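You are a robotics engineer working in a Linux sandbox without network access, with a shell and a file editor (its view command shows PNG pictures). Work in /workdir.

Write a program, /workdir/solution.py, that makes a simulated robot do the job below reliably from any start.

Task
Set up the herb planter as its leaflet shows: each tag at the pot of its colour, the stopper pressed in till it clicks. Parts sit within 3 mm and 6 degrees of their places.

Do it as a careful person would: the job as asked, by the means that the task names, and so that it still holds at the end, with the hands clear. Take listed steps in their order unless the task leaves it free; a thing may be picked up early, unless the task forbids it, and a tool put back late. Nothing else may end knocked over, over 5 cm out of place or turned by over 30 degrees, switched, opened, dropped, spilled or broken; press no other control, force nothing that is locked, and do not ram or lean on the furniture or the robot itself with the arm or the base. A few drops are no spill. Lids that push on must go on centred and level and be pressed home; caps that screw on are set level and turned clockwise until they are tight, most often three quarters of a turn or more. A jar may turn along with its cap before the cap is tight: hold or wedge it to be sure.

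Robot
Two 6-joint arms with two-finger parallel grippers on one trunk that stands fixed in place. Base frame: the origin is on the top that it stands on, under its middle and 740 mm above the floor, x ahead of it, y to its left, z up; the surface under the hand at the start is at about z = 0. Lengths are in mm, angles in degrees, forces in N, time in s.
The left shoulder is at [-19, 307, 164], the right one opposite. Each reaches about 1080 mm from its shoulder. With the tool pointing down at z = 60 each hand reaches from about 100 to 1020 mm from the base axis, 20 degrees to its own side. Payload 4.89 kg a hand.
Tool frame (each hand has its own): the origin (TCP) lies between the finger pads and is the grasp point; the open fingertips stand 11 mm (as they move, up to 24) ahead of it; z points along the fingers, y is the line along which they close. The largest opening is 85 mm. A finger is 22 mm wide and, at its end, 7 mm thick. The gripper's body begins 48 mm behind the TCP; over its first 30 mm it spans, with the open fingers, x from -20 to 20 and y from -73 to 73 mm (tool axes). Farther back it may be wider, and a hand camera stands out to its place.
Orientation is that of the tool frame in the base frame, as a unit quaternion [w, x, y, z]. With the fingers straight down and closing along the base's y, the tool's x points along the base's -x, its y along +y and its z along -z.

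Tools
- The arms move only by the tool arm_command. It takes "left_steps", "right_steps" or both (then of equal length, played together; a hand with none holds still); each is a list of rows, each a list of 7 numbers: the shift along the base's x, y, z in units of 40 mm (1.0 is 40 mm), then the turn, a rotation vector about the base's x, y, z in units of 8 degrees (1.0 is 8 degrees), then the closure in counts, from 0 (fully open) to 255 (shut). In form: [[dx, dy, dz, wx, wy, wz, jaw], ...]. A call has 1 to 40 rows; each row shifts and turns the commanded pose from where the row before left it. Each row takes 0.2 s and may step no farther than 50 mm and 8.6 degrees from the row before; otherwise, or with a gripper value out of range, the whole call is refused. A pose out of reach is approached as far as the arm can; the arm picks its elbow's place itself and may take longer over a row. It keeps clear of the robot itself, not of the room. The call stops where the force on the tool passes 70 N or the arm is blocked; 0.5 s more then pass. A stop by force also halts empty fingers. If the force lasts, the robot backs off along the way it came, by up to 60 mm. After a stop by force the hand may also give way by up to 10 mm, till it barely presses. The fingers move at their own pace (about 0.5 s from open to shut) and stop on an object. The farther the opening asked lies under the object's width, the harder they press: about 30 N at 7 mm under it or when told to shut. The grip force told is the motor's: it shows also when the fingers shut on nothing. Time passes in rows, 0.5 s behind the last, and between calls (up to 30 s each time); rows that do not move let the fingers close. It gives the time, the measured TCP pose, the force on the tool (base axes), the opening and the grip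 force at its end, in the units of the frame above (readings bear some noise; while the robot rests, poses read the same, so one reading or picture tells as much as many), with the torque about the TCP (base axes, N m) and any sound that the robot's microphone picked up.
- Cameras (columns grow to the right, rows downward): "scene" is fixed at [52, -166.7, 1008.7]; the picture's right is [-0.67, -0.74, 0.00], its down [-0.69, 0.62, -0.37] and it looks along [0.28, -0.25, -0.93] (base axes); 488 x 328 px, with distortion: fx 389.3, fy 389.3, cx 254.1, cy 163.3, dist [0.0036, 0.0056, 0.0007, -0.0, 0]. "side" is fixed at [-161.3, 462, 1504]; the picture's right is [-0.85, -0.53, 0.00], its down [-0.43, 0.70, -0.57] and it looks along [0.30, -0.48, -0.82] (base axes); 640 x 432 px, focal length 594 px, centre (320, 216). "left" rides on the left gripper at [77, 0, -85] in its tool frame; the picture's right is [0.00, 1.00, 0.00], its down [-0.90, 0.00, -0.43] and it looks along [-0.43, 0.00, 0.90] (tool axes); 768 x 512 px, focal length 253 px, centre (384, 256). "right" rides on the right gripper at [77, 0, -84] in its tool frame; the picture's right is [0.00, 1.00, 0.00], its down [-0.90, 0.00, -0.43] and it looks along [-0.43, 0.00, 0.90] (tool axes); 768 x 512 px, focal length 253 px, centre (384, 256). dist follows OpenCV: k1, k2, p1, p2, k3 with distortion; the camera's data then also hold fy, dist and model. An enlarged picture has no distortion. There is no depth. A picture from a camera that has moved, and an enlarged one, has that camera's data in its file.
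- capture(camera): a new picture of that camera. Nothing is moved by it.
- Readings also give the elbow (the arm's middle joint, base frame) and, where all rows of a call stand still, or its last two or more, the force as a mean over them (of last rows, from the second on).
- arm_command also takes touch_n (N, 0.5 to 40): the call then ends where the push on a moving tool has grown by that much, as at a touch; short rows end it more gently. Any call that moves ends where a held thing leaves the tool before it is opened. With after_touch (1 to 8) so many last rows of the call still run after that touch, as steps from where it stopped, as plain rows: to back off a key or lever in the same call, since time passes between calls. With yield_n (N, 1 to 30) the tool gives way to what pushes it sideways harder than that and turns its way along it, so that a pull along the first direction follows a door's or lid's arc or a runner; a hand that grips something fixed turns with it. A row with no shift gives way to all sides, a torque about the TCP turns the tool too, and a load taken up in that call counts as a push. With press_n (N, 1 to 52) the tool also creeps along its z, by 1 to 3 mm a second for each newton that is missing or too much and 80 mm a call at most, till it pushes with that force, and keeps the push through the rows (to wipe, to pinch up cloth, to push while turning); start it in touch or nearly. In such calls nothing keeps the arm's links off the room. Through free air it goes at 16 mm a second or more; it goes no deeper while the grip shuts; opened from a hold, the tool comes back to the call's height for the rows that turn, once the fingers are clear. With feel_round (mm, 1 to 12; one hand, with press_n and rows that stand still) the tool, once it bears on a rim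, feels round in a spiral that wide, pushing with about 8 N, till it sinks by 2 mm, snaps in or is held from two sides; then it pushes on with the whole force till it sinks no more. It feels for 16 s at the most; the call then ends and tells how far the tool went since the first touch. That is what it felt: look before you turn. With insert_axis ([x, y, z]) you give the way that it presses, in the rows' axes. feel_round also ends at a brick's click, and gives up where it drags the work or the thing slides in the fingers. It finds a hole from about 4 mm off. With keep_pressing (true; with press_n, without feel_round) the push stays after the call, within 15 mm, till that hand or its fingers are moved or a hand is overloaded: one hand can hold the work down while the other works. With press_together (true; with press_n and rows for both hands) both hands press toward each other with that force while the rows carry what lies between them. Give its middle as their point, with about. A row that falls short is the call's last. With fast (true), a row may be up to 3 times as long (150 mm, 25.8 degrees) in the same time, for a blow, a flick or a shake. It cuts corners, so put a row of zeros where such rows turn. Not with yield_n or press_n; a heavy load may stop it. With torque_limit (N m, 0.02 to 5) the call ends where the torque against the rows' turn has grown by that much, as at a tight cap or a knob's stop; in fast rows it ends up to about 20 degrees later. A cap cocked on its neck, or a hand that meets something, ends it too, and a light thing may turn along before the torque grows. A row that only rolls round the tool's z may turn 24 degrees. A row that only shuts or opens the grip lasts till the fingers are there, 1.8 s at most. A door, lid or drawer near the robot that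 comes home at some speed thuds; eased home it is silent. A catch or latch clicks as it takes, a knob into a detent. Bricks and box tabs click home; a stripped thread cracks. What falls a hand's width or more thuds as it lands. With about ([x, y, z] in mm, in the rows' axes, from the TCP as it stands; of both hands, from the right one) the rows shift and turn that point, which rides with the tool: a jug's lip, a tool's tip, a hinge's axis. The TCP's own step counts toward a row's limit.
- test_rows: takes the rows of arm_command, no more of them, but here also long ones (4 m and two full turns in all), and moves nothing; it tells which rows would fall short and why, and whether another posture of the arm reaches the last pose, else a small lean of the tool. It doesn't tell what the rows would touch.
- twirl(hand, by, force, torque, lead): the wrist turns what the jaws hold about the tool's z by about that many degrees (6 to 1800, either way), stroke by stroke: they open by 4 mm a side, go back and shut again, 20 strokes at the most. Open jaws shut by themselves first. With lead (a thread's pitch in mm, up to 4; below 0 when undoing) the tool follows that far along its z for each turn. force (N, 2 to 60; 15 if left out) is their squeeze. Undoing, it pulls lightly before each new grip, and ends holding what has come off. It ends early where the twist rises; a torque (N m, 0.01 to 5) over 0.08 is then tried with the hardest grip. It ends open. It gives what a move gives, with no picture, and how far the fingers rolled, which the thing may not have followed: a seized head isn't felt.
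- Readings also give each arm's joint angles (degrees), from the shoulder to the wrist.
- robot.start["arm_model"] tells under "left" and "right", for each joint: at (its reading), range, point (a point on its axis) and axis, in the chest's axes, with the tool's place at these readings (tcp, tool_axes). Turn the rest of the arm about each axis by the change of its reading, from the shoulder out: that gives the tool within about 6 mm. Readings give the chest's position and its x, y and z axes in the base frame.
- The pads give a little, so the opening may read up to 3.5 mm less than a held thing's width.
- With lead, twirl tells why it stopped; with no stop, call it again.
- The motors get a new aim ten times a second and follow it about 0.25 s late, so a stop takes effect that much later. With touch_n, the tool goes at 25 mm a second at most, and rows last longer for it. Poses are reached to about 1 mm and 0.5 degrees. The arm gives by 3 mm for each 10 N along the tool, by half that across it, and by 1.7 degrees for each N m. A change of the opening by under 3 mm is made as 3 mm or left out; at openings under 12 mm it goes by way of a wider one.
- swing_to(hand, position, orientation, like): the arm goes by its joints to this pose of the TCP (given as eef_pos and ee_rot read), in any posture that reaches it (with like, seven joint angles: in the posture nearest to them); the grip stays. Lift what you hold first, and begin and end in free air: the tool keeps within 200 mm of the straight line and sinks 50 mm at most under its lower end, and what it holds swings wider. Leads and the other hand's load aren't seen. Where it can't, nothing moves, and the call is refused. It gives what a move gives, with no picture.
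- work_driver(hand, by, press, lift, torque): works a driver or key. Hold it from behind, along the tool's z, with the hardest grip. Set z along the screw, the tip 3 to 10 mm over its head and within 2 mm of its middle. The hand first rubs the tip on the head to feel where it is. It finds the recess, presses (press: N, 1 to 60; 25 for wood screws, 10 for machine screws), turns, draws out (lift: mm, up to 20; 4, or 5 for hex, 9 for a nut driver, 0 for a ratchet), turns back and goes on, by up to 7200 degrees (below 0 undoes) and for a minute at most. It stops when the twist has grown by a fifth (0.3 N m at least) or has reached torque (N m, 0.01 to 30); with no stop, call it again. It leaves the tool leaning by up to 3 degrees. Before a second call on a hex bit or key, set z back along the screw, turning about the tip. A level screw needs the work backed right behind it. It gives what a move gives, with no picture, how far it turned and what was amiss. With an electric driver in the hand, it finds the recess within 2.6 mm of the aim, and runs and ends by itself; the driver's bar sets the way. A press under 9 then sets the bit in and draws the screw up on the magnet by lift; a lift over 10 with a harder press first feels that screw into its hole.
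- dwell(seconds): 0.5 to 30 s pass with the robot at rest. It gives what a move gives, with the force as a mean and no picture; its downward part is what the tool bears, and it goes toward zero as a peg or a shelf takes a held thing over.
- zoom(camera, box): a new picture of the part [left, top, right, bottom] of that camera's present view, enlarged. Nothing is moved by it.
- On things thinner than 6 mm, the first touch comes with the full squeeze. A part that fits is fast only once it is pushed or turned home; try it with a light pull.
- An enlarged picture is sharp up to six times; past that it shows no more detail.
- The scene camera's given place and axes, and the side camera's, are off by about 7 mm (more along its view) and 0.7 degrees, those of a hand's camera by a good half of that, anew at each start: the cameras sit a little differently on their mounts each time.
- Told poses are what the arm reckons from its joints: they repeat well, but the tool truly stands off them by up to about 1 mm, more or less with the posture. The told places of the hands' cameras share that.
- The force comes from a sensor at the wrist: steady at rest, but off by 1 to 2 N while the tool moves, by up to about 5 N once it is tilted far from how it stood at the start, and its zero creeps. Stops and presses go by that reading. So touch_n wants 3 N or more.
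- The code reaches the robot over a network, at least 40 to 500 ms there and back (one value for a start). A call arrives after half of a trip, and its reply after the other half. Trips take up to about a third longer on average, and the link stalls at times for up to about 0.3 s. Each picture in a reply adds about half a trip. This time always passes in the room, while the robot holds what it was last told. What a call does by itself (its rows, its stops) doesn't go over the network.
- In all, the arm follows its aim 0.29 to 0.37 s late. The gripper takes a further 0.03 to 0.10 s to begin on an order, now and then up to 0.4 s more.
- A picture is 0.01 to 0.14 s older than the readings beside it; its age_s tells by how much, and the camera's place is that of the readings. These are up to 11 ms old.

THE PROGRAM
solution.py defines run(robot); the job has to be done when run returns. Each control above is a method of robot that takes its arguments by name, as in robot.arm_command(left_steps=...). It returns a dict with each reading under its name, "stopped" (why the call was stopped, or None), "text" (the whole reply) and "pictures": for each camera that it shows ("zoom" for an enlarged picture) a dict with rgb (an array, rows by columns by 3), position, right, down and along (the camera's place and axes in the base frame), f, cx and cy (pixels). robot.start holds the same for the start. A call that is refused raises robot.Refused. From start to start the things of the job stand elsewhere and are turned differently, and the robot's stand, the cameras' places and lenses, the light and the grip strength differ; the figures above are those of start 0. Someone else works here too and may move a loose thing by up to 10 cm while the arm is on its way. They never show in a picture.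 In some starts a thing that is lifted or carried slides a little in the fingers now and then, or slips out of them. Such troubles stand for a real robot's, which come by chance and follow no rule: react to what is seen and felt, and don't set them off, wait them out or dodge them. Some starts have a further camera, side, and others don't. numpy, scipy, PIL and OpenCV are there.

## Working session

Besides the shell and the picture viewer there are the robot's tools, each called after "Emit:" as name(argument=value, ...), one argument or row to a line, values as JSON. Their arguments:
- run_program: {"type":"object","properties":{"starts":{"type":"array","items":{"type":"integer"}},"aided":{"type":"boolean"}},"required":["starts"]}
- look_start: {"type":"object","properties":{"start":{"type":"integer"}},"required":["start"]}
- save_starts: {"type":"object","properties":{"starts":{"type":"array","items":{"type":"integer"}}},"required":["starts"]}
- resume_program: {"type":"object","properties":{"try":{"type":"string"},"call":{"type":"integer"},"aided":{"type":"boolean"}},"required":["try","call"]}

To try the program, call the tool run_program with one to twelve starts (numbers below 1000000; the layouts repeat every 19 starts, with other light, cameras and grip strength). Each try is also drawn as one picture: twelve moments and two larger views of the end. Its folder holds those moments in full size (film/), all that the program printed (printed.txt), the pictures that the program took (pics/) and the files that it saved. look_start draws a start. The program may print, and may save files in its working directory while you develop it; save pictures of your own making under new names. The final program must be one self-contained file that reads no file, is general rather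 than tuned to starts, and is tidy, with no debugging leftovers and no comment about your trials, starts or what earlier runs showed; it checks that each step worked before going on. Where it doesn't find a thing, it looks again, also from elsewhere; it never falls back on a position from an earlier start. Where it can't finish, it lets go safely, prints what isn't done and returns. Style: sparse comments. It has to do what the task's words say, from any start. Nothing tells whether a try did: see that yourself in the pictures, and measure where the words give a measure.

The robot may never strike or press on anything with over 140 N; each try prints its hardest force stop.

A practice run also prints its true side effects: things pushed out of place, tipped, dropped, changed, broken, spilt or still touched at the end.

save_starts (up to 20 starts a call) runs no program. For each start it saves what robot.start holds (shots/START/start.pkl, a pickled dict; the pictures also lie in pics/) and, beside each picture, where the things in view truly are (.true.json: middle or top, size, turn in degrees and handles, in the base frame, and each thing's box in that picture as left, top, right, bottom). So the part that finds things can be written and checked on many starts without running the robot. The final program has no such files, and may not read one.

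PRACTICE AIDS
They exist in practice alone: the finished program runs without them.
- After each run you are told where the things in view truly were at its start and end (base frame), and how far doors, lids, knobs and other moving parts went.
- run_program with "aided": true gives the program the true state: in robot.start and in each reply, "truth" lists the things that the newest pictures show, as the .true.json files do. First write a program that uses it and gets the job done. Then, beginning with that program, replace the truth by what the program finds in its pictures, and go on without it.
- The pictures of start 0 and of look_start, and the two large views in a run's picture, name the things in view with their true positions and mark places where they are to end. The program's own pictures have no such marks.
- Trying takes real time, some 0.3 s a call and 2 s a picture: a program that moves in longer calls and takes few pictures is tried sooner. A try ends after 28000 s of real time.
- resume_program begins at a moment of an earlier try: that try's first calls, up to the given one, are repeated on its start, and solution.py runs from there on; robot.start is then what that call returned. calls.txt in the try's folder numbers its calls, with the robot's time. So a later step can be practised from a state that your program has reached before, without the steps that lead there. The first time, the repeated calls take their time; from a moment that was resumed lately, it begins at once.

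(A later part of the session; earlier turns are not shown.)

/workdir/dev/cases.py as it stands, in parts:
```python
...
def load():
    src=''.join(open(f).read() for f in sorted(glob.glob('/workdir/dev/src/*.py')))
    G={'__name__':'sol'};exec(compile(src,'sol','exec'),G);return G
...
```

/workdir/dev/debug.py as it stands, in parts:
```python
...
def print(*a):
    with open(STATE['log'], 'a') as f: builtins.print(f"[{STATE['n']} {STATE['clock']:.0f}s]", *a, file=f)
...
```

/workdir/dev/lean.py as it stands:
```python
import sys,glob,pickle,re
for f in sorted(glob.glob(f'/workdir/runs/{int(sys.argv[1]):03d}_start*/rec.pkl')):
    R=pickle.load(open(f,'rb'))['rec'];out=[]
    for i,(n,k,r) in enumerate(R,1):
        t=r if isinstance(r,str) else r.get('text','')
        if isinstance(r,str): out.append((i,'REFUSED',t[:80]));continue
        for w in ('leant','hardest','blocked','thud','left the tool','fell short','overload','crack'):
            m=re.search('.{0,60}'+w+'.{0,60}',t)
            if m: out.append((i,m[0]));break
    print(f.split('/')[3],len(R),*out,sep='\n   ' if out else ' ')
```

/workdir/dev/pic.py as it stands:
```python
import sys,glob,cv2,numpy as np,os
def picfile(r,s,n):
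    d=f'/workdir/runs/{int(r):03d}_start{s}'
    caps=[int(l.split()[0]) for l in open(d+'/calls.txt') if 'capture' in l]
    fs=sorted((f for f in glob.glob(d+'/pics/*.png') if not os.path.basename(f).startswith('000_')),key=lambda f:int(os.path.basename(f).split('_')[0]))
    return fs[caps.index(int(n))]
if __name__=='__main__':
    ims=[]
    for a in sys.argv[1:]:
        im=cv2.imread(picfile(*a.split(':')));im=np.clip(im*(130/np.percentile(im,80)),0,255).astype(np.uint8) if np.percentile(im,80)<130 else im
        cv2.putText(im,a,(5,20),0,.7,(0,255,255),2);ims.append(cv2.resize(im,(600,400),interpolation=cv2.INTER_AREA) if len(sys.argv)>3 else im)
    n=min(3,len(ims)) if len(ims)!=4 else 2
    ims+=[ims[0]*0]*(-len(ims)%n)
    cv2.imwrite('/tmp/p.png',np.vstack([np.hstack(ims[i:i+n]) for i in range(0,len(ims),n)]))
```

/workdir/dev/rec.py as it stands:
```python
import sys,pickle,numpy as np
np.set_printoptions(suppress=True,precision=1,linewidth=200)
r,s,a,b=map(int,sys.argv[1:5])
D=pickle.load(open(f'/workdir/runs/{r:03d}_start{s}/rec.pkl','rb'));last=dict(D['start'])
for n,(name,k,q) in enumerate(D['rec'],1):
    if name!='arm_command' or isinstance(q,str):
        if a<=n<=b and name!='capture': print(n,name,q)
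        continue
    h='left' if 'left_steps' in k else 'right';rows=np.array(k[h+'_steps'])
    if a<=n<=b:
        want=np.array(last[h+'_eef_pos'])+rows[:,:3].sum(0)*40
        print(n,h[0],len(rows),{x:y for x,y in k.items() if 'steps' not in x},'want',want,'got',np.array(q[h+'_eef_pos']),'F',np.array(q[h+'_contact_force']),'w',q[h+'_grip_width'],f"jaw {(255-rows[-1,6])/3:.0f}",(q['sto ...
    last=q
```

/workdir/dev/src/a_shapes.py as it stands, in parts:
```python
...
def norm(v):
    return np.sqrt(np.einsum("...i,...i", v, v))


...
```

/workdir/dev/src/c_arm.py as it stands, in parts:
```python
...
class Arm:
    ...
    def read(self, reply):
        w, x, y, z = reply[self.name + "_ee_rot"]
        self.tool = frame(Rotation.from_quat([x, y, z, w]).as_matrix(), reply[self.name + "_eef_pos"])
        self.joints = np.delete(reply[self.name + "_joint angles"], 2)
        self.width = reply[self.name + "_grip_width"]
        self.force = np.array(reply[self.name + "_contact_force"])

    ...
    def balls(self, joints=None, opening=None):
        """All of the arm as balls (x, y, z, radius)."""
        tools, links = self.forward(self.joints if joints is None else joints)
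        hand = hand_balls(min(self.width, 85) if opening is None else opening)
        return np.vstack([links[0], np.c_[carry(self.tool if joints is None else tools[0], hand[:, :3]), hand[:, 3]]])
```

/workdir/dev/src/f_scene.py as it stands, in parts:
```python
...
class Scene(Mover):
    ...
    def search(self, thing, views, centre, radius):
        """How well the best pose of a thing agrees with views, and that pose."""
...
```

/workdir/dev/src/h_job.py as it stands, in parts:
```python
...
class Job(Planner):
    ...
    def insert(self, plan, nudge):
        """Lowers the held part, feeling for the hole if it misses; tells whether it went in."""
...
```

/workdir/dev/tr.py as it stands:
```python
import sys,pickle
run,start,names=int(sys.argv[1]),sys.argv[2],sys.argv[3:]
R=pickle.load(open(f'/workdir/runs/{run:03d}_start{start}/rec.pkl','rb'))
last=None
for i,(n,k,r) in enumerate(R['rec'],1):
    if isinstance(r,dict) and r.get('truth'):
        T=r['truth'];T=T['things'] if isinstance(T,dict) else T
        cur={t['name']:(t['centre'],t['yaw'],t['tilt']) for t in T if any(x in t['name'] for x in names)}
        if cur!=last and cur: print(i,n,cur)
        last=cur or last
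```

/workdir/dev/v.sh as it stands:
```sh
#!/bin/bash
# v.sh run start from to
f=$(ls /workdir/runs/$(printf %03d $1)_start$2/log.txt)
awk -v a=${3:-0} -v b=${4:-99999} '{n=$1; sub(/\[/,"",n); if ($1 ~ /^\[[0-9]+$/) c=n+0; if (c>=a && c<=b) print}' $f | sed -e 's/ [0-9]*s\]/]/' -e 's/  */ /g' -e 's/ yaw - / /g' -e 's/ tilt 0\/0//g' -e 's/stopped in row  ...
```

Emit:
run_program(
  starts=[44,47,48,49,50,51,52,53,54,59,60,65],
  aided=true,
)

```text
start 44: the program ran to its end; ended at 657 s after 259 calls; force stops 0; side effects: none; picture: runs/022_start44/film.png
truly, at the start (base frame, mm): planter deck middle [221.0, -162.0, 9.0], turned 38.0 degrees; orange basil pot middle [355.0, 186.0, 46.0], turned 122.0 degrees; orange basil tag middle [297.0, -415.0, 27.0], turned -98.0 degrees; blue chive pot middle [450.0, 70.0, 57.0], turned -132.0 degrees; blue chive tag middle [290.0, -469.0, 27.0], turned -98.0 degrees; yellow thyme pot middle [244.0, 65.0, 44.0], turned -124.0 degrees; yellow thyme tag middle [305.0, -361.0, 27.0], turned -98.0 degrees; gauge tube middle [516.0, -460.0, 31.0], turned 138.0 degrees; gauge float middle [359.0, -424.0, 41.0], turned -98.0 degrees; filler stopper middle [399.0, -541.0, 12.0], turned 84.0 degrees; herb planter leaflet middle [645.0, -62.0, 133.0], turned -91.0 degrees; planter parts holder middle [329.0, -419.0, 12.0], turned -98.0 degrees; planter tank middle [433.0, -160.0, 34.0], turned -90.0 degrees; return spring middle [428.0, 303.0, 40.0], turned -90.0 degrees; spring holder middle [428.0, 330.0, 16.0], turned -90.0 degrees; return spring middle [428.0, 357.0, 40.0], turned -90.0 degrees
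truly, at the end (base frame, mm): planter deck middle [434.0, -160.0, 70.0], turned -90.0 degrees; orange basil pot middle [35.0, 290.0, 28.0], turned -80.0 degrees; orange basil tag middle [297.0, -415.0, 27.0], turned -98.0 degrees; blue chive pot middle [450.0, 70.0, 57.0], turned -132.0 degrees; blue chive tag middle [290.0, -469.0, 27.0], turned -98.0 degrees; yellow thyme pot middle [244.0, 65.0, 44.0], turned -124.0 degrees; yellow thyme tag middle [305.0, -361.0, 27.0], turned -98.0 degrees; gauge tube middle [454.0, -266.0, 69.0], turned 119.0 degrees; gauge float middle [454.0, -266.0, 80.0], turned -37.0 degrees; filler stopper middle [414.0, -266.0, 81.0], turned 5.0 degrees
[103 252s] Fitting the basil pot: what the hand held has slipped out
[131 311s] Fitting the basil pot: what the hand held has slipped out
[134 316s] Fitting the basil pot: the right hand fell short: None
[146 352s] Fitting the basil pot: there is no free way for the left arm
[160 402s] Fitting the basil pot: the fingers did not get around the basil pot
[174 437s] Fitting the basil pot: the fingers did not get around the basil pot
[188 471s] Fitting the basil pot: the fingers did not get around the basil pot
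[202 505s] Fitting the basil pot: the fingers did not get around the basil pot

start 47: the program ran to its end; ended at 552 s after 219 calls; force stops 0; side effects: none; picture: runs/022_start47/film.png
truly, at the start (base frame, mm): planter deck middle [195.0, -75.0, 9.0], turned 86.0 degrees; orange basil pot middle [359.0, 261.0, 46.0], turned -94.0 degrees; orange basil tag middle [281.0, -359.0, 27.0], turned -99.0 degrees; blue chive pot middle [391.0, 120.0, 57.0], turned -106.0 degrees; blue chive tag middle [272.0, -414.0, 27.0], turned -99.0 degrees; yellow thyme pot middle [197.0, 229.0, 44.0], turned 30.0 degrees; yellow thyme tag middle [290.0, -305.0, 27.0], turned -99.0 degrees; gauge tube middle [483.0, -486.0, 31.0], turned -35.0 degrees; gauge float middle [342.0, -369.0, 41.0], turned -99.0 degrees; filler stopper middle [329.0, -486.0, 12.0], turned 13.0 degrees; planter tank middle [383.0, -110.0, 34.0], turned -90.0 degrees; herb planter leaflet middle [595.0, -131.0, 133.0], turned -89.0 degrees; planter parts holder middle [313.0, -365.0, 12.0], turned -99.0 degrees
truly, at the end (base frame, mm): planter deck middle [382.0, -107.0, 70.0], turned -90.0 degrees; orange basil pot middle [392.0, -8.0, 80.0], turned -115.0 degrees; orange basil tag middle [349.0, -7.0, 82.0], turned -90.0 degrees; blue chive pot middle [391.0, -78.0, 91.0], turned -126.0 degrees; blue chive tag middle [349.0, -77.0, 82.0], turned -90.0 degrees; yellow thyme pot middle [391.0, -148.0, 78.0], turned -21.0 degrees; yellow thyme tag middle [349.0, -147.0, 82.0], turned -90.0 degrees; gauge tube middle [403.0, -213.0, 69.0], turned -44.0 degrees; gauge float middle [403.0, -213.0, 80.0], turned -149.0 degrees; filler stopper middle [362.0, -213.0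, 81.0], turned -70.0 degrees
[219 552s] The planter is set up.

start 48: the program ran to its end; ended at 519 s after 226 calls; force stops 0; side effects: none; picture: runs/022_start48/film.png
truly, at the start (base frame, mm): planter deck middle [180.0, -148.0, 9.0], turned -12.0 degrees; orange basil pot middle [283.0, 21.0, 46.0], turned -169.0 degrees; orange basil tag middle [314.0, -415.0, 27.0], turned -88.0 degrees; blue chive pot middle [444.0, 38.0, 57.0], turned -86.0 degrees; blue chive tag middle [316.0, -470.0, 27.0], turned -88.0 degrees; yellow thyme pot middle [177.0, 4.0, 44.0], turned 102.0 degrees; yellow thyme tag middle [311.0, -360.0, 27.0], turned -88.0 degrees; gauge tube middle [174.0, -308.0, 31.0], turned -153.0 degrees; gauge float middle [375.0, -413.0, 41.0], turned -88.0 degrees; filler stopper middle [382.0, -541.0, 12.0], turned 14.0 degrees; herb planter leaflet middle [620.0, -150.0, 133.0], turned -93.0 degrees; planter parts holder middle [346.0, -414.0, 12.0], turned -88.0 degrees; planter tank middle [433.0, -160.0, 34.0], turned -90.0 degrees
truly, at the end (base frame, mm): planter deck middle [433.0, -159.0, 70.0], turned -90.0 degrees; orange basil pot middle [442.0, -59.0, 80.0], turned 172.0 degrees; orange basil tag middle [400.0, -60.0, 82.0], turned -90.0 degrees; blue chive pot middle [442.0, -130.0, 91.0], turned -106.0 degrees; blue chive tag middle [400.0, -130.0, 82.0], turned 90.0 degrees; yellow thyme pot middle [443.0, -200.0, 78.0], turned 63.0 degrees; yellow thyme tag middle [400.0, -199.0, 82.0], turned -90.0 degrees; gauge tube middle [455.0, -266.0, 69.0], turned -73.0 degrees; gauge float middle [455.0, -266.0, 80.0], turned -28.0 degrees; filler stopper middle [413.0, -266.0, 81.0], turned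 -76.0 degrees
[20 85s] Fitting the deck: things do not stand as they did
[226 519s] The planter is set up.

start 49: the program ran to its end; ended at 591 s after 232 calls; force stops 0; side effects: none; picture: runs/022_start49/film.png
truly, at the start (base frame, mm): planter deck middle [238.0, -110.0, 9.0], turned -90.0 degrees; orange basil pot middle [437.0, 186.0, 46.0], turned -66.0 degrees; orange basil tag middle [292.0, -409.0, 27.0], turned -62.0 degrees; blue chive pot middle [329.0, 128.0, 57.0], turned 52.0 degrees; blue chive tag middle [317.0, -457.0, 27.0], turned -62.0 degrees; yellow thyme pot middle [163.0, 123.0, 44.0], turned 111.0 degrees; yellow thyme tag middle [266.0, -360.0, 27.0], turned -62.0 degrees; gauge tube middle [114.0, -162.0, 31.0], turned -81.0 degrees; gauge float middle [347.0, -380.0, 41.0], turned -62.0 degrees; filler stopper middle [372.0, -429.0, 26.0], turned -62.0 degrees; planter parts holder middle [320.0, -394.0, 12.0], turned -62.0 degrees; planter tank middle [383.0, -110.0, 34.0], turned -90.0 degrees; herb planter leaflet middle [562.0, -180.0, 133.0], turned -89.0 degrees
truly, at the end (base frame, mm): planter deck middle [383.0, -111.0, 70.0], turned -90.0 degrees; orange basil pot middle [393.0, -11.0, 80.0], turned -86.0 degrees; orange basil tag middle [350.0, -11.0, 82.0], turned 90.0 degrees; blue chive pot middle [393.0, -80.0, 91.0], turned 32.0 degrees; blue chive tag middle [350.0, -81.0, 82.0], turned 90.0 degrees; yellow thyme pot middle [392.0, -151.0, 78.0], turned 71.0 degrees; yellow thyme tag middle [351.0, -150.0, 82.0], turned -90.0 degrees; gauge tube middle [404.0, -217.0, 69.0], turned -61.0 degrees; gauge float middle [404.0, -217.0, 80.0], turned -52.0 degrees; filler stopper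 middle [364.0, -217.0, 81.0], turned 25.0 degrees
[182 450s] Fitting the basil tag: the fingers did not get around the basil tag
[232 591s] The planter is set up.

start 50: the program ran to its end; ended at 468 s after 210 calls; force stops 0; side effects: none; picture: runs/022_start50/film.png
truly, at the start (base frame, mm): planter deck middle [165.0, -158.0, 9.0], turned -110.0 degrees; orange basil pot middle [286.0, 125.0, 46.0], turned -93.0 degrees; orange basil tag middle [303.0, -425.0, 27.0], turned -94.0 degrees; blue chive pot middle [442.0, 77.0, 57.0], turned 112.0 degrees; blue chive tag middle [299.0, -479.0, 27.0], turned -94.0 degrees; yellow thyme pot middle [171.0, 72.0, 44.0], turned 53.0 degrees; yellow thyme tag middle [307.0, -370.0, 27.0], turned -94.0 degrees; gauge tube middle [524.0, -414.0, 31.0], turned -168.0 degrees; gauge float middle [365.0, -429.0, 41.0], turned -94.0 degrees; filler stopper middle [374.0, -555.0, 12.0], turned -153.0 degrees; herb planter leaflet middle [638.0, -161.0, 133.0], turned -91.0 degrees; planter tank middle [433.0, -160.0, 34.0], turned -90.0 degrees; planter parts holder middle [335.0, -427.0, 12.0], turned -94.0 degrees
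truly, at the end (base frame, mm): planter deck middle [433.0, -160.0, 70.0], turned -90.0 degrees; orange basil pot middle [443.0, -60.0, 80.0], turned -124.0 degrees; orange basil tag middle [401.0, -60.0, 82.0], turned -90.0 degrees; blue chive pot middle [443.0, -130.0, 91.0], turned 92.0 degrees; blue chive tag middle [401.0, -130.0, 82.0], turned 90.0 degrees; yellow thyme pot middle [442.0, -201.0, 78.0], turned 3.0 degrees; yellow thyme tag middle [400.0, -200.0, 82.0], turned -90.0 degrees; gauge tube middle [454.0, -266.0, 69.0], turned -169.0 degrees; gauge float middle [454.0, -266.0, 80.0], turned -34.0 degrees; filler stopper middle [413.0, -266.0, 81.0], turned 128.0 degrees
[210 468s] The planter is set up.

start 51: the program ran to its end; ended at 538 s after 244 calls; force stops 0; side effects: none; picture: runs/022_start51/film.png
truly, at the start (base frame, mm): planter deck middle [193.0, -95.0, 9.0], turned -78.0 degrees; orange basil pot middle [295.0, 260.0, 46.0], turned 61.0 degrees; orange basil tag middle [278.0, -383.0, 27.0], turned -72.0 degrees; blue chive pot middle [461.0, 163.0, 57.0], turned 96.0 degrees; blue chive tag middle [295.0, -435.0, 27.0], turned -72.0 degrees; yellow thyme pot middle [208.0, 170.0, 44.0], turned -174.0 degrees; yellow thyme tag middle [261.0, -330.0, 27.0], turned -72.0 degrees; gauge float middle [337.0, -364.0, 41.0], turned -72.0 degrees; filler stopper middle [341.0, -513.0, 12.0], turned 118.0 degrees; planter tank middle [383.0, -110.0, 34.0], turned -90.0 degrees; herb planter leaflet middle [568.0, -118.0, 133.0], turned -85.0 degrees; planter parts holder middle [308.0, -373.0, 12.0], turned -72.0 degrees
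truly, at the end (base frame, mm): planter deck middle [382.0, -109.0, 70.0], turned -90.0 degrees; orange basil pot middle [392.0, -10.0, 80.0], turned 36.0 degrees; orange basil tag middle [349.0, -9.0, 82.0], turned -89.0 degrees; blue chive pot middle [391.0, -79.0, 91.0], turned 76.0 degrees; blue chive tag middle [349.0, -80.0, 82.0], turned 90.0 degrees; yellow thyme pot middle [392.0, -149.0, 78.0], turned 97.0 degrees; yellow thyme tag middle [350.0, -149.0, 82.0], turned -90.0 degrees; gauge tube middle [404.0, -216.0, 69.0], turned -177.0 degrees; gauge float middle [405.0, -216.0, 80.0], turned -122.0 degrees; filler stopper middle [362.0, -215.0, 81.0], turned 27.0 degrees
[27 105s] Fitting the deck: what the hand held has slipped out
[157 349s] Fitting the thyme pot: things do not stand as they did
[244 538s] The planter is set up.

start 52: the program ran to its end; ended at 813 s after 256 calls; force stops 0; side effects: none; picture: runs/022_start52/film.png
truly, at the start (base frame, mm): planter deck middle [160.0, -202.0, 9.0], turned 119.0 degrees; orange basil pot middle [354.0, 139.0, 46.0], turned 52.0 degrees; orange basil tag middle [327.0, -483.0, 27.0], turned -101.0 degrees; blue chive pot middle [368.0, 35.0, 57.0], turned -109.0 degrees; blue chive tag middle [317.0, -536.0, 27.0], turned -101.0 degrees; yellow thyme pot middle [232.0, 30.0, 44.0], turned 148.0 degrees; yellow thyme tag middle [338.0, -429.0, 27.0], turned -101.0 degrees; gauge tube middle [237.0, -556.0, 31.0], turned 126.0 degrees; gauge float middle [388.0, -494.0, 41.0], turned -101.0 degrees; filler stopper middle [301.0, -615.0, 12.0], turned 87.0 degrees; herb planter leaflet middle [561.0, -114.0, 133.0], turned -92.0 degrees; planter parts holder middle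 [359.0, -489.0, 12.0], turned -101.0 degrees; planter tank middle [383.0, -210.0, 34.0], turned -90.0 degrees; return spring middle [378.0, 253.0, 40.0], turned -90.0 degrees; spring holder middle [378.0, 280.0, 16.0], turned -90.0 degrees; return spring middle [378.0, 307.0, 40.0], turned -90.0 degrees
truly, at the end (base frame, mm): planter deck middle [384.0, -211.0, 70.0], turned -90.0 degrees; orange basil pot middle [393.0, -112.0, 80.0], turned 22.0 degrees; orange basil tag middle [352.0, -110.0, 82.0], turned -91.0 degrees; blue chive pot middle [393.0, -182.0, 91.0], turned -129.0 degrees; blue chive tag middle [351.0, -180.0, 82.0], turned 91.0 degrees; yellow thyme pot middle [393.0, -251.0, 78.0], turned 145.0 degrees; yellow thyme tag middle [351.0, -251.0, 82.0], turned -90.0 degrees; gauge tube middle [405.0, -317.0, 69.0], turned 43.0 degrees; gauge float middle [406.0, -317.0, 80.0], turned -141.0 degrees; filler stopper middle [364.0, -317.0, 81.0], turned 136.0 degrees
[145 451s] Fitting the thyme pot: things do not stand as they did
[196 602s] Fitting the basil tag: the fingers did not get around the basil tag
[256 812s] The planter is set up.

start 53: the program ran to its end; ended at 538 s after 233 calls; force stops 0; side effects: none; picture: runs/022_start53/film.png
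truly, at the start (base frame, mm): planter deck middle [208.0, -114.0, 9.0], turned -81.0 degrees; orange basil pot middle [368.0, 165.0, 46.0], turned 12.0 degrees; orange basil tag middle [331.0, -369.0, 27.0], turned -90.0 degrees; blue chive pot middle [373.0, 79.0, 57.0], turned -180.0 degrees; blue chive tag middle [332.0, -424.0, 27.0], turned -90.0 degrees; yellow thyme pot middle [247.0, 155.0, 44.0], turned 73.0 degrees; yellow thyme tag middle [331.0, -314.0, 27.0], turned -90.0 degrees; gauge tube middle [255.0, -366.0, 31.0], turned -55.0 degrees; gauge float middle [393.0, -369.0, 41.0], turned -90.0 degrees; filler stopper middle [324.0, -486.0, 12.0], turned 76.0 degrees; planter parts holder middle [363.0, -369.0, 12.0], turned -90.0 degrees; herb planter leaflet middle [559.0, -59.0, 133.0], turned -86.0 degrees; planter tank middle [383.0, -110.0, 34.0], turned -90.0 degrees
truly, at the end (base frame, mm): planter deck middle [383.0, -111.0, 70.0], turned -90.0 degrees; orange basil pot middle [392.0, -11.0, 80.0], turned 1.0 degrees; orange basil tag middle [350.0, -11.0, 82.0], turned -90.0 degrees; blue chive pot middle [393.0, -80.0, 91.0], turned 170.0 degrees; blue chive tag middle [350.0, -80.0, 82.0], turned -91.0 degrees; yellow thyme pot middle [392.0, -150.0, 78.0], turned 32.0 degrees; yellow thyme tag middle [350.0, -151.0, 82.0], turned -90.0 degrees; gauge tube middle [404.0, -216.0, 69.0], turned -34.0 degrees; gauge float middle [405.0, -217.0, 80.0], turned -80.0 degrees; filler stopper middle [363.0, -216.0, 81.0], turned 6.0 degrees
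[233 538s] The planter is set up.

start 54: the program ran to its end; ended at 606 s after 231 calls; force stops 0; side effects: none; picture: runs/022_start54/film.png
truly, at the start (base frame, mm): planter deck middle [197.0, -117.0, 9.0], turned -116.0 degrees; orange basil pot middle [438.0, 257.0, 46.0], turned 67.0 degrees; orange basil tag middle [313.0, -378.0, 27.0], turned -93.0 degrees; blue chive pot middle [412.0, 173.0, 57.0], turned -93.0 degrees; blue chive tag middle [310.0, -433.0, 27.0], turned -93.0 degrees; yellow thyme pot middle [201.0, 109.0, 44.0], turned -79.0 degrees; yellow thyme tag middle [315.0, -324.0, 27.0], turned -93.0 degrees; gauge tube middle [247.0, -484.0, 31.0], turned 158.0 degrees; gauge float middle [375.0, -382.0, 41.0], turned -93.0 degrees; filler stopper middle [416.0, -419.0, 12.0], turned -92.0 degrees; herb planter leaflet middle [583.0, -82.0, 133.0], turned -92.0 degrees; planter tank middle [383.0, -110.0, 34.0], turned -90.0 degrees; planter parts holder middle [345.0, -380.0, 12.0], turned -93.0 degrees
truly, at the end (base frame, mm): planter deck middle [384.0, -110.0, 70.0], turned -90.0 degrees; orange basil pot middle [393.0, -10.0, 80.0], turned 37.0 degrees; orange basil tag middle [352.0, -10.0, 82.0], turned -90.0 degrees; blue chive pot middle [393.0, -81.0, 91.0], turned -124.0 degrees; blue chive tag middle [351.0, -79.0, 82.0], turned -90.0 degrees; yellow thyme pot middle [392.0, -151.0, 78.0], turned -120.0 degrees; yellow thyme tag middle [351.0, -150.0, 82.0], turned -90.0 degrees; gauge tube middle [404.0, -216.0, 69.0], turned -151.0 degrees; gauge float middle [404.0, -217.0, 80.0], turned -84.0 degrees; filler stopper middle [364.0, -216.0, 81.0], turned -21.0 degrees
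[76 232s] Fitting the gauge tube: what the hand held has slipped out
[231 606s] The planter is set up.

start 59: the program ran to its end; ended at 699 s after 237 calls; force stops 0; side effects: none; picture: runs/022_start59/film.png
truly, at the start (base frame, mm): planter deck middle [191.0, -173.0, 9.0], turned 132.0 degrees; orange basil pot middle [369.0, 183.0, 46.0], turned -82.0 degrees; orange basil tag middle [297.0, -419.0, 27.0], turned -98.0 degrees; blue chive pot middle [421.0, 76.0, 57.0], turned -152.0 degrees; blue chive tag middle [289.0, -473.0, 27.0], turned -98.0 degrees; yellow thyme pot middle [332.0, 59.0, 44.0], turned 177.0 degrees; yellow thyme tag middle [304.0, -364.0, 27.0], turned -98.0 degrees; gauge tube middle [334.0, -550.0, 31.0], turned 55.0 degrees; gauge float middle [358.0, -427.0, 41.0], turned -98.0 degrees; filler stopper middle [396.0, -474.0, 12.0], turned -126.0 degrees; herb planter leaflet middle [616.0, -176.0, 133.0], turned -86.0 degrees; planter tank middle [433.0, -160.0, 34.0], turned -90.0 degrees; planter parts holder middle [328.0, -423.0, 12.0], turned -98.0 degrees; return spring middle [428.0, 303.0, 40.0], turned -90.0 degrees
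truly, at the end (base frame, mm): planter deck middle [432.0, -158.0, 70.0], turned -90.0 degrees; orange basil pot middle [441.0, -58.0, 80.0], turned -102.0 degrees; orange basil tag middle [399.0, -58.0, 82.0], turned -90.0 degrees; blue chive pot middle [441.0, -127.0, 91.0], turned -172.0 degrees; blue chive tag middle [399.0, -127.0, 82.0], turned 88.0 degrees; yellow thyme pot middle [442.0, -198.0, 78.0], turned 178.0 degrees; yellow thyme tag middle [400.0, -198.0, 82.0], turned -90.0 degrees; gauge tube middle [454.0, -263.0, 69.0], turned 89.0 degrees; gauge float middle [455.0, -263.0, 80.0], turned -27.0 degrees; filler stopper middle [413.0, -264.0, 81.0], turned -40.0 degrees
[50 188s] Fitting the stopper: things do not stand as they did
[152 467s] Fitting the thyme pot: things do not stand as they did
[237 698s] The planter is set up.

start 60: the program ran to its end; ended at 522 s after 211 calls; force stops 0; side effects: none; picture: runs/022_start60/film.png
truly, at the start (base frame, mm): planter deck middle [179.0, -168.0, 9.0], turned 63.0 degrees; orange basil pot middle [246.0, 220.0, 46.0], turned -2.0 degrees; orange basil tag middle [309.0, -422.0, 27.0], turned -93.0 degrees; blue chive pot middle [421.0, 113.0, 57.0], turned -13.0 degrees; blue chive tag middle [306.0, -477.0, 27.0], turned -93.0 degrees; yellow thyme pot middle [292.0, 104.0, 44.0], turned -19.0 degrees; yellow thyme tag middle [312.0, -367.0, 27.0], turned -93.0 degrees; gauge tube middle [324.0, -301.0, 31.0], turned -82.0 degrees; gauge float middle [371.0, -425.0, 41.0], turned -93.0 degrees; filler stopper middle [365.0, -553.0, 12.0], turned -64.0 degrees; herb planter leaflet middle [635.0, -145.0, 133.0], turned -89.0 degrees; planter tank middle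 [433.0, -160.0, 34.0], turned -90.0 degrees; planter parts holder middle [341.0, -423.0, 12.0], turned -93.0 degrees; return spring middle [428.0, 303.0, 40.0], turned -90.0 degrees; spring holder middle [428.0, 330.0, 16.0], turned -90.0 degrees
truly, at the end (base frame, mm): planter deck middle [432.0, -159.0, 70.0], turned -90.0 degrees; orange basil pot middle [442.0, -60.0, 80.0], turned -32.0 degrees; orange basil tag middle [400.0, -60.0, 82.0], turned -90.0 degrees; blue chive pot middle [442.0, -129.0, 91.0], turned -34.0 degrees; blue chive tag middle [399.0, -129.0, 82.0], turned 90.0 degrees; yellow thyme pot middle [441.0, -200.0, 78.0], turned -59.0 degrees; yellow thyme tag middle [399.0, -200.0, 82.0], turned -90.0 degrees; gauge tube middle [453.0, -266.0, 69.0], turned -73.0 degrees; gauge float middle [453.0, -266.0, 80.0], turned -33.0 degrees; filler stopper middle [412.0, -265.0, 81.0], turned -143.0 degrees
[211 522s] The planter is set up.

start 65: the program ran to its end; ended at 598 s after 268 calls; force stops 0; side effects: none; picture: runs/022_start65/film.png
truly, at the start (base frame, mm): planter deck middle [193.0, -185.0, 9.0], turned 43.0 degrees; orange basil pot middle [408.0, 93.0, 46.0], turned -34.0 degrees; orange basil tag middle [311.0, -459.0, 27.0], turned -87.0 degrees; blue chive pot middle [558.0, 132.0, 57.0], turned -105.0 degrees; blue chive tag middle [314.0, -514.0, 27.0], turned -87.0 degrees; yellow thyme pot middle [304.0, 16.0, 44.0], turned 154.0 degrees; yellow thyme tag middle [309.0, -404.0, 27.0], turned -87.0 degrees; gauge tube middle [170.0, -360.0, 31.0], turned -22.0 degrees; gauge float middle [373.0, -456.0, 41.0], turned -87.0 degrees; filler stopper middle [433.0, -485.0, 12.0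], turned 127.0 degrees; herb planter leaflet middle [607.0, -156.0, 133.0], turned -91.0 degrees; planter tank middle [433.0, -160.0, 34.0], turned -90.0 degrees; planter parts holder middle [343.0, -457.0, 12.0], turned -87.0 degrees; return spring middle [428.0, 303.0, 40.0], turned -90.0 degrees; spring holder middle [428.0, 330.0, 16.0], turned -90.0 degrees
truly, at the end (base frame, mm): planter deck middle [433.0, -159.0, 70.0], turned -90.0 degrees; orange basil pot middle [442.0, -59.0, 80.0], turned -44.0 degrees; orange basil tag middle [400.0, -59.0, 82.0], turned -90.0 degrees; blue chive pot middle [443.0, -129.0, 91.0], turned -126.0 degrees; blue chive tag middle [401.0, -129.0, 82.0], turned -90.0 degrees; yellow thyme pot middle [443.0, -199.0, 78.0], turned 124.0 degrees; yellow thyme tag middle [400.0, -199.0, 82.0], turned -90.0 degrees; gauge tube middle [454.0, -265.0, 69.0], turned -134.0 degrees; gauge float middle [454.0, -265.0, 80.0], turned -58.0 degrees; filler stopper middle [413.0, -265.0, 81.0], turned 78.0 degrees
[268 598s] The planter is set up.
```

```bash
cd /workdir; python dev/lean.py 22 | cut -c1-150; dev/v.sh 22 44 94 165; python dev/tr.py 22 44 'orange basil pot' | cut -c1-150 | head -30
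```

```text
022_start44
   259
   (103, 'heard: thud')
   (131, 'stopped in row 7 (right hand): the held thing left the tool; the commanded pose is now the measured one')
022_start47 219
022_start48 226
022_start49 232
022_start50
   210
   (55, 'the right wrist leant on something, up to 7 N')
   (56, 'the right wrist leant on something, up to 7 N')
   (57, 'the right wrist leant on something, up to 6 N')
022_start51
   244
   (27, 'stopped in row 5 (right hand): the held thing left the tool; the commanded pose is now the measured one')
022_start52 256
022_start53 233
022_start54
   231
   (76, 'heard: thud')
022_start59 237
022_start60 211
022_start65 268
[94] check float [0.68] [0. -0. 0.2 0.4 0. 0. ] | err [0.8 -0.2 -0.1] | err [-0.2 -0.2 -0.7] yaw 0.2
[94] PLAN basil pot right cost 1.1 lean -0 w56 hand [0. 0. 66.9] to deck [442.5 -60.2 33.8]
[97] refresh basil pot 0.81 [354.8 185.7 46.1] | err [-0.2 -0.3 0.1]
[100] refresh basil pot 0.88 [354.5 185.3 46.3] | err [-0.5 -0.7 0.3]
[101] closed basil pot 55.4
[103] >> the held thing left the tool ['heard: thud']
[103] Fitting the basil pot: what the hand held has slipped out
[107] identify basil pot 0.00 None 
[109] identify basil pot 0.00 None 
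[111] identify basil pot 0.00 None 
[113] identify basil pot 0.19 [221.1 310.9 27.9] | err [-0.9 -1.1 -0.1] tilt 78/77
[115] identify basil pot 0.24 [220.1 313.7 27.9] | err [-1.9 1.7 -0.1] tilt 78/77
[121] identify basil pot 0.52 [222.6 309.9 27.8] | err [0.6 -2.1 -0.2] tilt 78/77
[121] check basil pot [0.81] [-403.9 -249.4 -15.6 38. 87.2 107.7] | err [0.6 -2.1 -0.2] tilt 78/77 | err [-0.2 -0.2 -0.7] yaw 0.2
[121] PLAN basil pot right cost 2.7 lean -50 w56 hand [0. -8.5 66.2] to deck [442.5 -60.2 33.8]
[124] refresh basil pot 0.81 [222.6 310. 27.8] | err [0.6 -2. -0.2] tilt 78/77
[126] narrowing basil pot 4.1
[129] refresh basil pot 0.70 [225.5 309. 27.8] | err [2.5 -4. 0.8] tilt 78/77
[130] closed basil pot 56.2
[131] >> the held thing left the tool []
[131] Fitting the basil pot: what the hand held has slipped out
[134] Fitting the basil pot: the right hand fell short: None
[136] identify basil pot 0.00 None 
[138] identify basil pot 0.41 [37. 287.8 27.9] | err [2. -2.2 -0.1] tilt 78/77
[138] PLAN basil pot left cost 3.7 lean 20 w56 hand [0. 4.9 69.4] to deck [442.5 -60.2 33.8]
[145] calibrated deck left [3.1 4.4 -7.4 0.4 0.4 0. ]
[146] Fitting the basil pot: there is no free way for the left arm
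[152] identify basil pot 0.51 [34.9 288.6 27.9] | err [-0.1 -1.4 -0.1] tilt 78/77
[152] check basil pot [0.7] [-364.8 -364.5 -15.3 77.2 13.3 16.4] | err [-0.1 -1.4 -0.1] tilt 78/77 | err [-0.2 -0.3 -0.7] yaw 0.1
[152] PLAN basil pot left cost 3.2 lean -30 w56 hand [0. -6.9 67.9] to deck [442.6 -60.3 33.8]
[155] refresh basil pot 0.69 [33.9 289.8 27.9] | err [-1.1 -0.2 -0.1] tilt 78/77
[159] refresh basil pot 0.75 [33.9 289.7 27.7] | err [-1.1 -0.3 -0.3] tilt 78/77
[159] blocked basil pot 80.1
[160] Fitting the basil pot: the fingers did not get around the basil pot
1 arm_command {'orange basil pot': ([355.0, 186.0, 46.0], 122.0, 0)}
102 arm_command {'orange basil pot': ([355.0, 186.0, 101.0], 122.0, 0)}
103 arm_command {'orange basil pot': ([258.0, 264.0, 31.0], 2.0, 107)}
104 arm_command {'orange basil pot': ([222.0, 312.0, 28.0], 64.0, 77)}
127 arm_command {'orange basil pot': ([223.0, 313.0, 27.0], 62.0, 77)}
130 arm_command {'orange basil pot': ([222.0, 313.0, 27.0], 61.0, 78)}
131 arm_command {'orange basil pot': ([216.0, 228.0, 28.0], -138.0, 77)}
132 arm_command {'orange basil pot': ([60.0, 249.0, 28.0], 143.0, 77)}
133 arm_command {'orange basil pot': ([35.0, 290.0, 28.0], -80.0, 77)}
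```

```bash
cd /workdir && python dev/rec.py 22 44 101 104 | cut -c1-200;python dev/rec.py 22 44 123 134 | cut -c1-200; python dev/rec.py 22 44 153 160 | cut -c1-200; python dev/pic.py 22:44:124 22:44:129 22:44:155 22:44:159; python - <<'E'
import cv2
im=cv2.imread('/tmp/p.png');cv2.imwrite('/tmp/p.png',cv2.resize(im,None,fx=.8,fy=.8,interpolation=cv2.INTER_AREA))
E
```

```text
101 r 3 {} want [354.4 185.9  67.3] got [354.3 185.8  67.8] F [-0.2  0.3  2. ] w 55.4 jaw 42  
102 r 7 {} want [354.3 185.8 123.8] got [354.7 185.5 122.7] F [ 0.1  0.5 -0.4] w 55.4 jaw 42  
103 r 16 {} want [442.7 -60.  167.5] got [408.4  88.4 216.4] F [-0.6  0.2 -0.1] w 41.8 jaw 42 stopped in row 8 (right hand): the held thing left ['heard: thud']
104 r 3 {} want [408.4  88.4 216.4] got [408.3  88.6 216.3] F [-0.5  0.7  0.2] w 69.5 jaw 70  
123 r 11 {} want [233.7 295.8 106.5] got [233.2 296.  106.5] F [-0.6 -0.6 -1.4] w 69.5 jaw 70  
125 r 3 {} want [233.7 295.9  96.4] got [234.3 296.   95.8] F [-1.  -0.9 -1. ] w 69.5 jaw 70  
126 r 19 {'touch_n': 6} want [234.3 296.   40.1] got [233.8 295.7  44.2] F [-1.4 -1.1 -0.8] w 69.8 jaw 70 stopped in row 19 (right hand): the force on the t 
127 r 4 {} want [234.7 296.6  44.4] got [234.8 296.6  44.2] F [-1.2 -0.7 -1.3] w 58.0 jaw 57  
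128 r 2 {'touch_n': 6} want [234.8 296.6  40.1] got [234.7 296.4  40.8] F [-0.8 -1.1  0.5] w 58.0 jaw 57  
130 r 3 {} want [234.7 296.4  40.8] got [234.9 296.5  41. ] F [-1.2 -0.8  1.6] w 56.2 jaw 42  
131 r 7 {} want [234.9 296.5  97. ] got [234.7 296.8  95.5] F [-0.2 -1.7 -1.2] w 42.1 jaw 42 stopped in row 7 (right hand): the held thing left 
132 r 3 {} want [234.7 296.8  95.5] got [234.7 296.8  95.7] F [-0.4 -1.5 -1.7] w 69.8 jaw 70  
133 r 8 {} want [234.7 296.8 161. ] got [234.7 296.7 138.7] F [-0.4 -1.2 -1.3] w 69.8 jaw 70  
134 r 4 {} want [234.7 296.8 161. ] got [234.6 296.7 138.6] F [-0.8 -1.  -1.5] w 69.8 jaw 70  
153 l 3 {} want [ -7.9 251.  152.4] got [ -7.9 251.  152.4] F [1.4 0.6 0.6] w 70.6 jaw 70  
154 l 39 {} want [ 16.6 280.9 105.8] got [ 17.  280.7 106.1] F [ 1.4  0.5 -1.2] w 70.6 jaw 70  
156 l 3 {} want [ 15.3 282.6  95.8] got [ 15.8 282.2  95.7] F [ 0.5 -1.1 -1.5] w 70.6 jaw 70  
157 l 19 {'touch_n': 6} want [ 15.8 282.2  39. ] got [ 15.8 282.9  79.6] F [ 1.2  0.4 -0.7] w 70.6 jaw 70  
158 l 5 {} want [ 15.8 282.9 120.2] got [ 15.8 282.9 119.1] F [ 1.3 -0.1 -1.6] w 70.6 jaw 70  
160 l 8 {} want [ 15.8 282.9 185.9] got [ 15.5 282.9 185.6] F [ 0.2  0.3 -2. ] w 70.6 jaw 70  
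```

View /tmp/p.png

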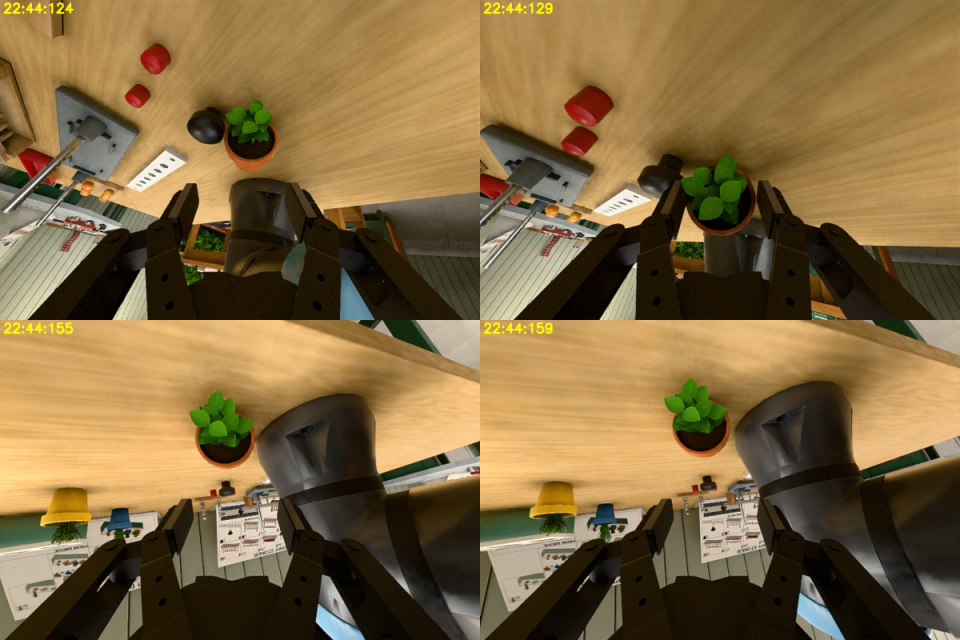

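```bash
cd /workdir && export OMP_NUM_THREADS=1; dev/v.sh 22 44 161 300 | grep -E "PLAN|blocked|Fitting|Giving|No view" | cut -c1-130; cat > /tmp/t11.py <<'E'
import sys,re; sys.path.insert(0,'/workdir/dev')
from cases import *
np.set_printoptions(suppress=True,precision=0,linewidth=200)
G=load();globals().update({k:G[k] for k in ('fit','shift','turn','Z','carry','inv','norm','MAST','ball_gaps','hand_balls')})
rows=[]
for f in sorted(glob.glob('/workdir/runs/0[12]*/rec.pkl')):
    R=pickle.load(open(f,'rb'))
    if not isinstance(R,dict) or 'rec' not in R: continue
    arms={n:G['Arm'](n,R['start']) for n in('left','right')}
    for i,(n,k,r) in enumerate(R['rec'],1):
        if not isinstance(r,dict) or n!='arm_command': continue
        for a in arms.values(): a.read(r)
        nm='left' if 'left_steps' in k else 'right';a=arms[nm];o=arms['left' if nm=='right' else 'right']
        m=re.search(r'out of reach.*',r['text'])
        B=a.balls();O=np.vstack([MAST,o.balls()])
        def gm(I,C,J):
            D=norm(B[I,None,:3]-C[None,J,:3])-B[I,None,3]-C[None,J,3];p,q=np.unravel_index(D.argmin(),D.shape);return (round(D.min()),int(I[p]),int(J[q]))
        n=len(B);ar=np.arange
        g=gm(ar(22,n),B,ar(11)),gm(ar(28,n-5),B,ar(11,21)),gm(ar(4,n),O,ar(len(O)))
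        rows.append((bool(m),f.split('/')[3],i,nm,g,a.joints,m and m[0][-75:]))
for r in rows:
    if r[0]: print(*r[1:])
print('free')
for j in range(3):
    for r in sorted([r for r in rows if not r[0]],key=lambda r:r[4][j])[:12:3]: print(j,*r[1:6])
print(arms['left'].base,arms['right'].base,n)
E
python /tmp/t11.py | cut -c1-220
```

```text
[166] PLAN basil pot left cost 3.9 lean -50 w56 hand [0. -8.5 66.2] to deck [442.6 -60.3 33.8]
[173] blocked basil pot 83.5
[174] Fitting the basil pot: the fingers did not get around the basil pot
[180] PLAN basil pot left cost 4.1 lean 40 w56 hand [0. 3.7 71.6] to deck [442.6 -60.3 33.8]
[187] blocked basil pot 76.4
[188] Fitting the basil pot: the fingers did not get around the basil pot
[194] PLAN basil pot left cost 4.2 lean 20 w56 hand [0. 4.9 69.4] to deck [442.6 -60.3 33.8]
[201] blocked basil pot 68.5
[202] Fitting the basil pot: the fingers did not get around the basil pot
[208] PLAN basil pot left cost 4.7 lean -30 w56 hand [0. -6.9 67.9] to deck [442.6 -60.3 33.8]
[215] blocked basil pot 78.4
[216] Fitting the basil pot: the fingers did not get around the basil pot
[222] PLAN basil pot left cost 5.4 lean -50 w56 hand [0. -8.5 66.2] to deck [442.6 -60.3 33.8]
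[229] blocked basil pot 84.0
[230] Fitting the basil pot: the fingers did not get around the basil pot
[236] PLAN basil pot left cost 5.6 lean 40 w56 hand [0. 3.7 71.6] to deck [442.6 -60.3 33.8]
[243] blocked basil pot 75.5
[244] Fitting the basil pot: the fingers did not get around the basil pot
[250] PLAN basil pot left cost 5.7 lean 20 w56 hand [0. 4.9 69.4] to deck [442.6 -60.3 33.8]
[257] blocked basil pot 65.5
[258] Fitting the basil pot: the fingers did not get around the basil pot
[258] Giving up: the basil pot could not be fitted
017_start39 176 right ((38, 22, 3), (169, 112, 20), (125, 12, 18)) [-55. -32. 159. 134.  76. -63.] ow 5: the arm would meet the robot's body; short by 4.0 mm and 0.0 degrees)
017_start39 185 right ((37, 22, 3), (169, 112, 20), (124, 13, 18)) [-55. -32. 159. 134.  77. -62.] ow 5: the arm would meet the robot's body; short by 4.0 mm and 0.0 degrees)
019_start42 12 right ((26, 78, 5), (138, 112, 20), (180, 6, 3)) [ 16. -54. 138.  79.  89.  50.] w 7: the arm would meet the robot's body; short by 18.0 mm and 4.0 degrees)
021_start42 39 right ((38, 22, 3), (124, 112, 20), (160, 12, 19)) [-38. -21. 159. 165. 113.  37.] w 23: the arm would meet the robot's body; short by 8.0 mm and 0.0 degrees)
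022_start44 133 right ((318, 25, 10), (178, 112, 20), (12, 58, 32)) [ 58.  30.  93. 138.  65. -76.]  (row 5: the arm would meet the other arm; short by 3.0 mm and 0.0 degrees)
022_start44 134 right ((318, 25, 10), (178, 112, 20), (12, 58, 32)) [ 58.  30.  93. 138.  65. -76.]  (row 1: the arm would meet the other arm; short by 7.0 mm and 0.0 degrees)
022_start44 157 left ((29, 28, 1), (101, 111, 20), (137, 21, 13)) [108. -12. 147.  98. 124. 131.] ow 7: the arm would meet the robot's body; short by 3.0 mm and 0.0 degrees)
022_start44 171 left ((30, 28, 1), (122, 112, 20), (127, 115, 13)) [ 91. -31. 152. 103. 113. 110.] ow 6: the arm would meet the robot's body; short by 3.0 mm and 0.0 degrees)
022_start44 185 left ((33, 78, 1), (116, 112, 20), (134, 115, 13)) [102. -19. 150. 103. 118. -57.] ow 9: the arm would meet the robot's body; short by 3.0 mm and 0.0 degrees)
022_start44 213 left ((30, 28, 1), (102, 111, 20), (135, 21, 13)) [107. -11. 147.  98. 123. 132.] ow 7: the arm would meet the robot's body; short by 3.0 mm and 0.0 degrees)
022_start44 241 left ((33, 78, 1), (116, 112, 20), (134, 115, 13)) [102. -19. 150. 103. 118. -58.] ow 9: the arm would meet the robot's body; short by 3.0 mm and 0.0 degrees)
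022_start52 48 right ((37, 22, 3), (144, 112, 20), (118, 12, 18)) [-48. -30. 159. 152.  99. -70.] w 22: the arm would meet the robot's body; short by 6.0 mm and 0.0 degrees)
free
0 022_start65 65 right ((21, 116, 4), (127, 112, 20), (177, 6, 3)) [  3. -28. 151.  98. 108. -33.]
0 022_start48 77 right ((23, 116, 4), (136, 112, 20), (178, 6, 3)) [ 14. -32. 152. 104. 102. -34.]
0 022_start44 228 left ((24, 50, 4), (117, 112, 20), (127, 115, 14)) [ 92. -36. 147.  92. 113. 110.]
0 022_start44 170 left ((27, 52, 4), (120, 112, 20), (126, 115, 14)) [ 91. -34. 151.  99. 113. 110.]
1 021_start56 254 right ((80, 115, 9), (64, 112, 20), (138, 25, 2)) [  39.   30.  153.  237.  123. -158.]
1 021_start56 251 right ((82, 25, 7), (70, 112, 20), (144, 25, 2)) [  39.   21.  153.  228.  124. -158.]
1 019_start55 110 left ((293, 25, 10), (75, 112, 20), (37, 115, 32)) [  70.   44.  102.  189.  140. -140.]
1 021_start56 249 right ((81, 25, 7), (75, 112, 20), (149, 25, 2)) [  38.   18.  154.  225.  123. -159.]
2 022_start44 123 right ((314, 25, 10), (178, 112, 20), (18, 58, 32)) [ 58.  32.  94. 142.  65. -77.]
2 021_start55 180 right ((316, 25, 10), (155, 112, 20), (21, 111, 32)) [  62.   31.   93.  124.   90. -128.]
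2 022_start44 132 right ((313, 25, 10), (178, 112, 20), (22, 52, 32)) [ 58.  33.  94. 144.  65. -76.]
2 022_start60 98 right ((327, 25, 10), (153, 112, 20), (23, 93, 32)) [  62.   28.   89.  117.   90. -138.]
[ 60. 420. 164.] [  60. -420.  164.] 118
```

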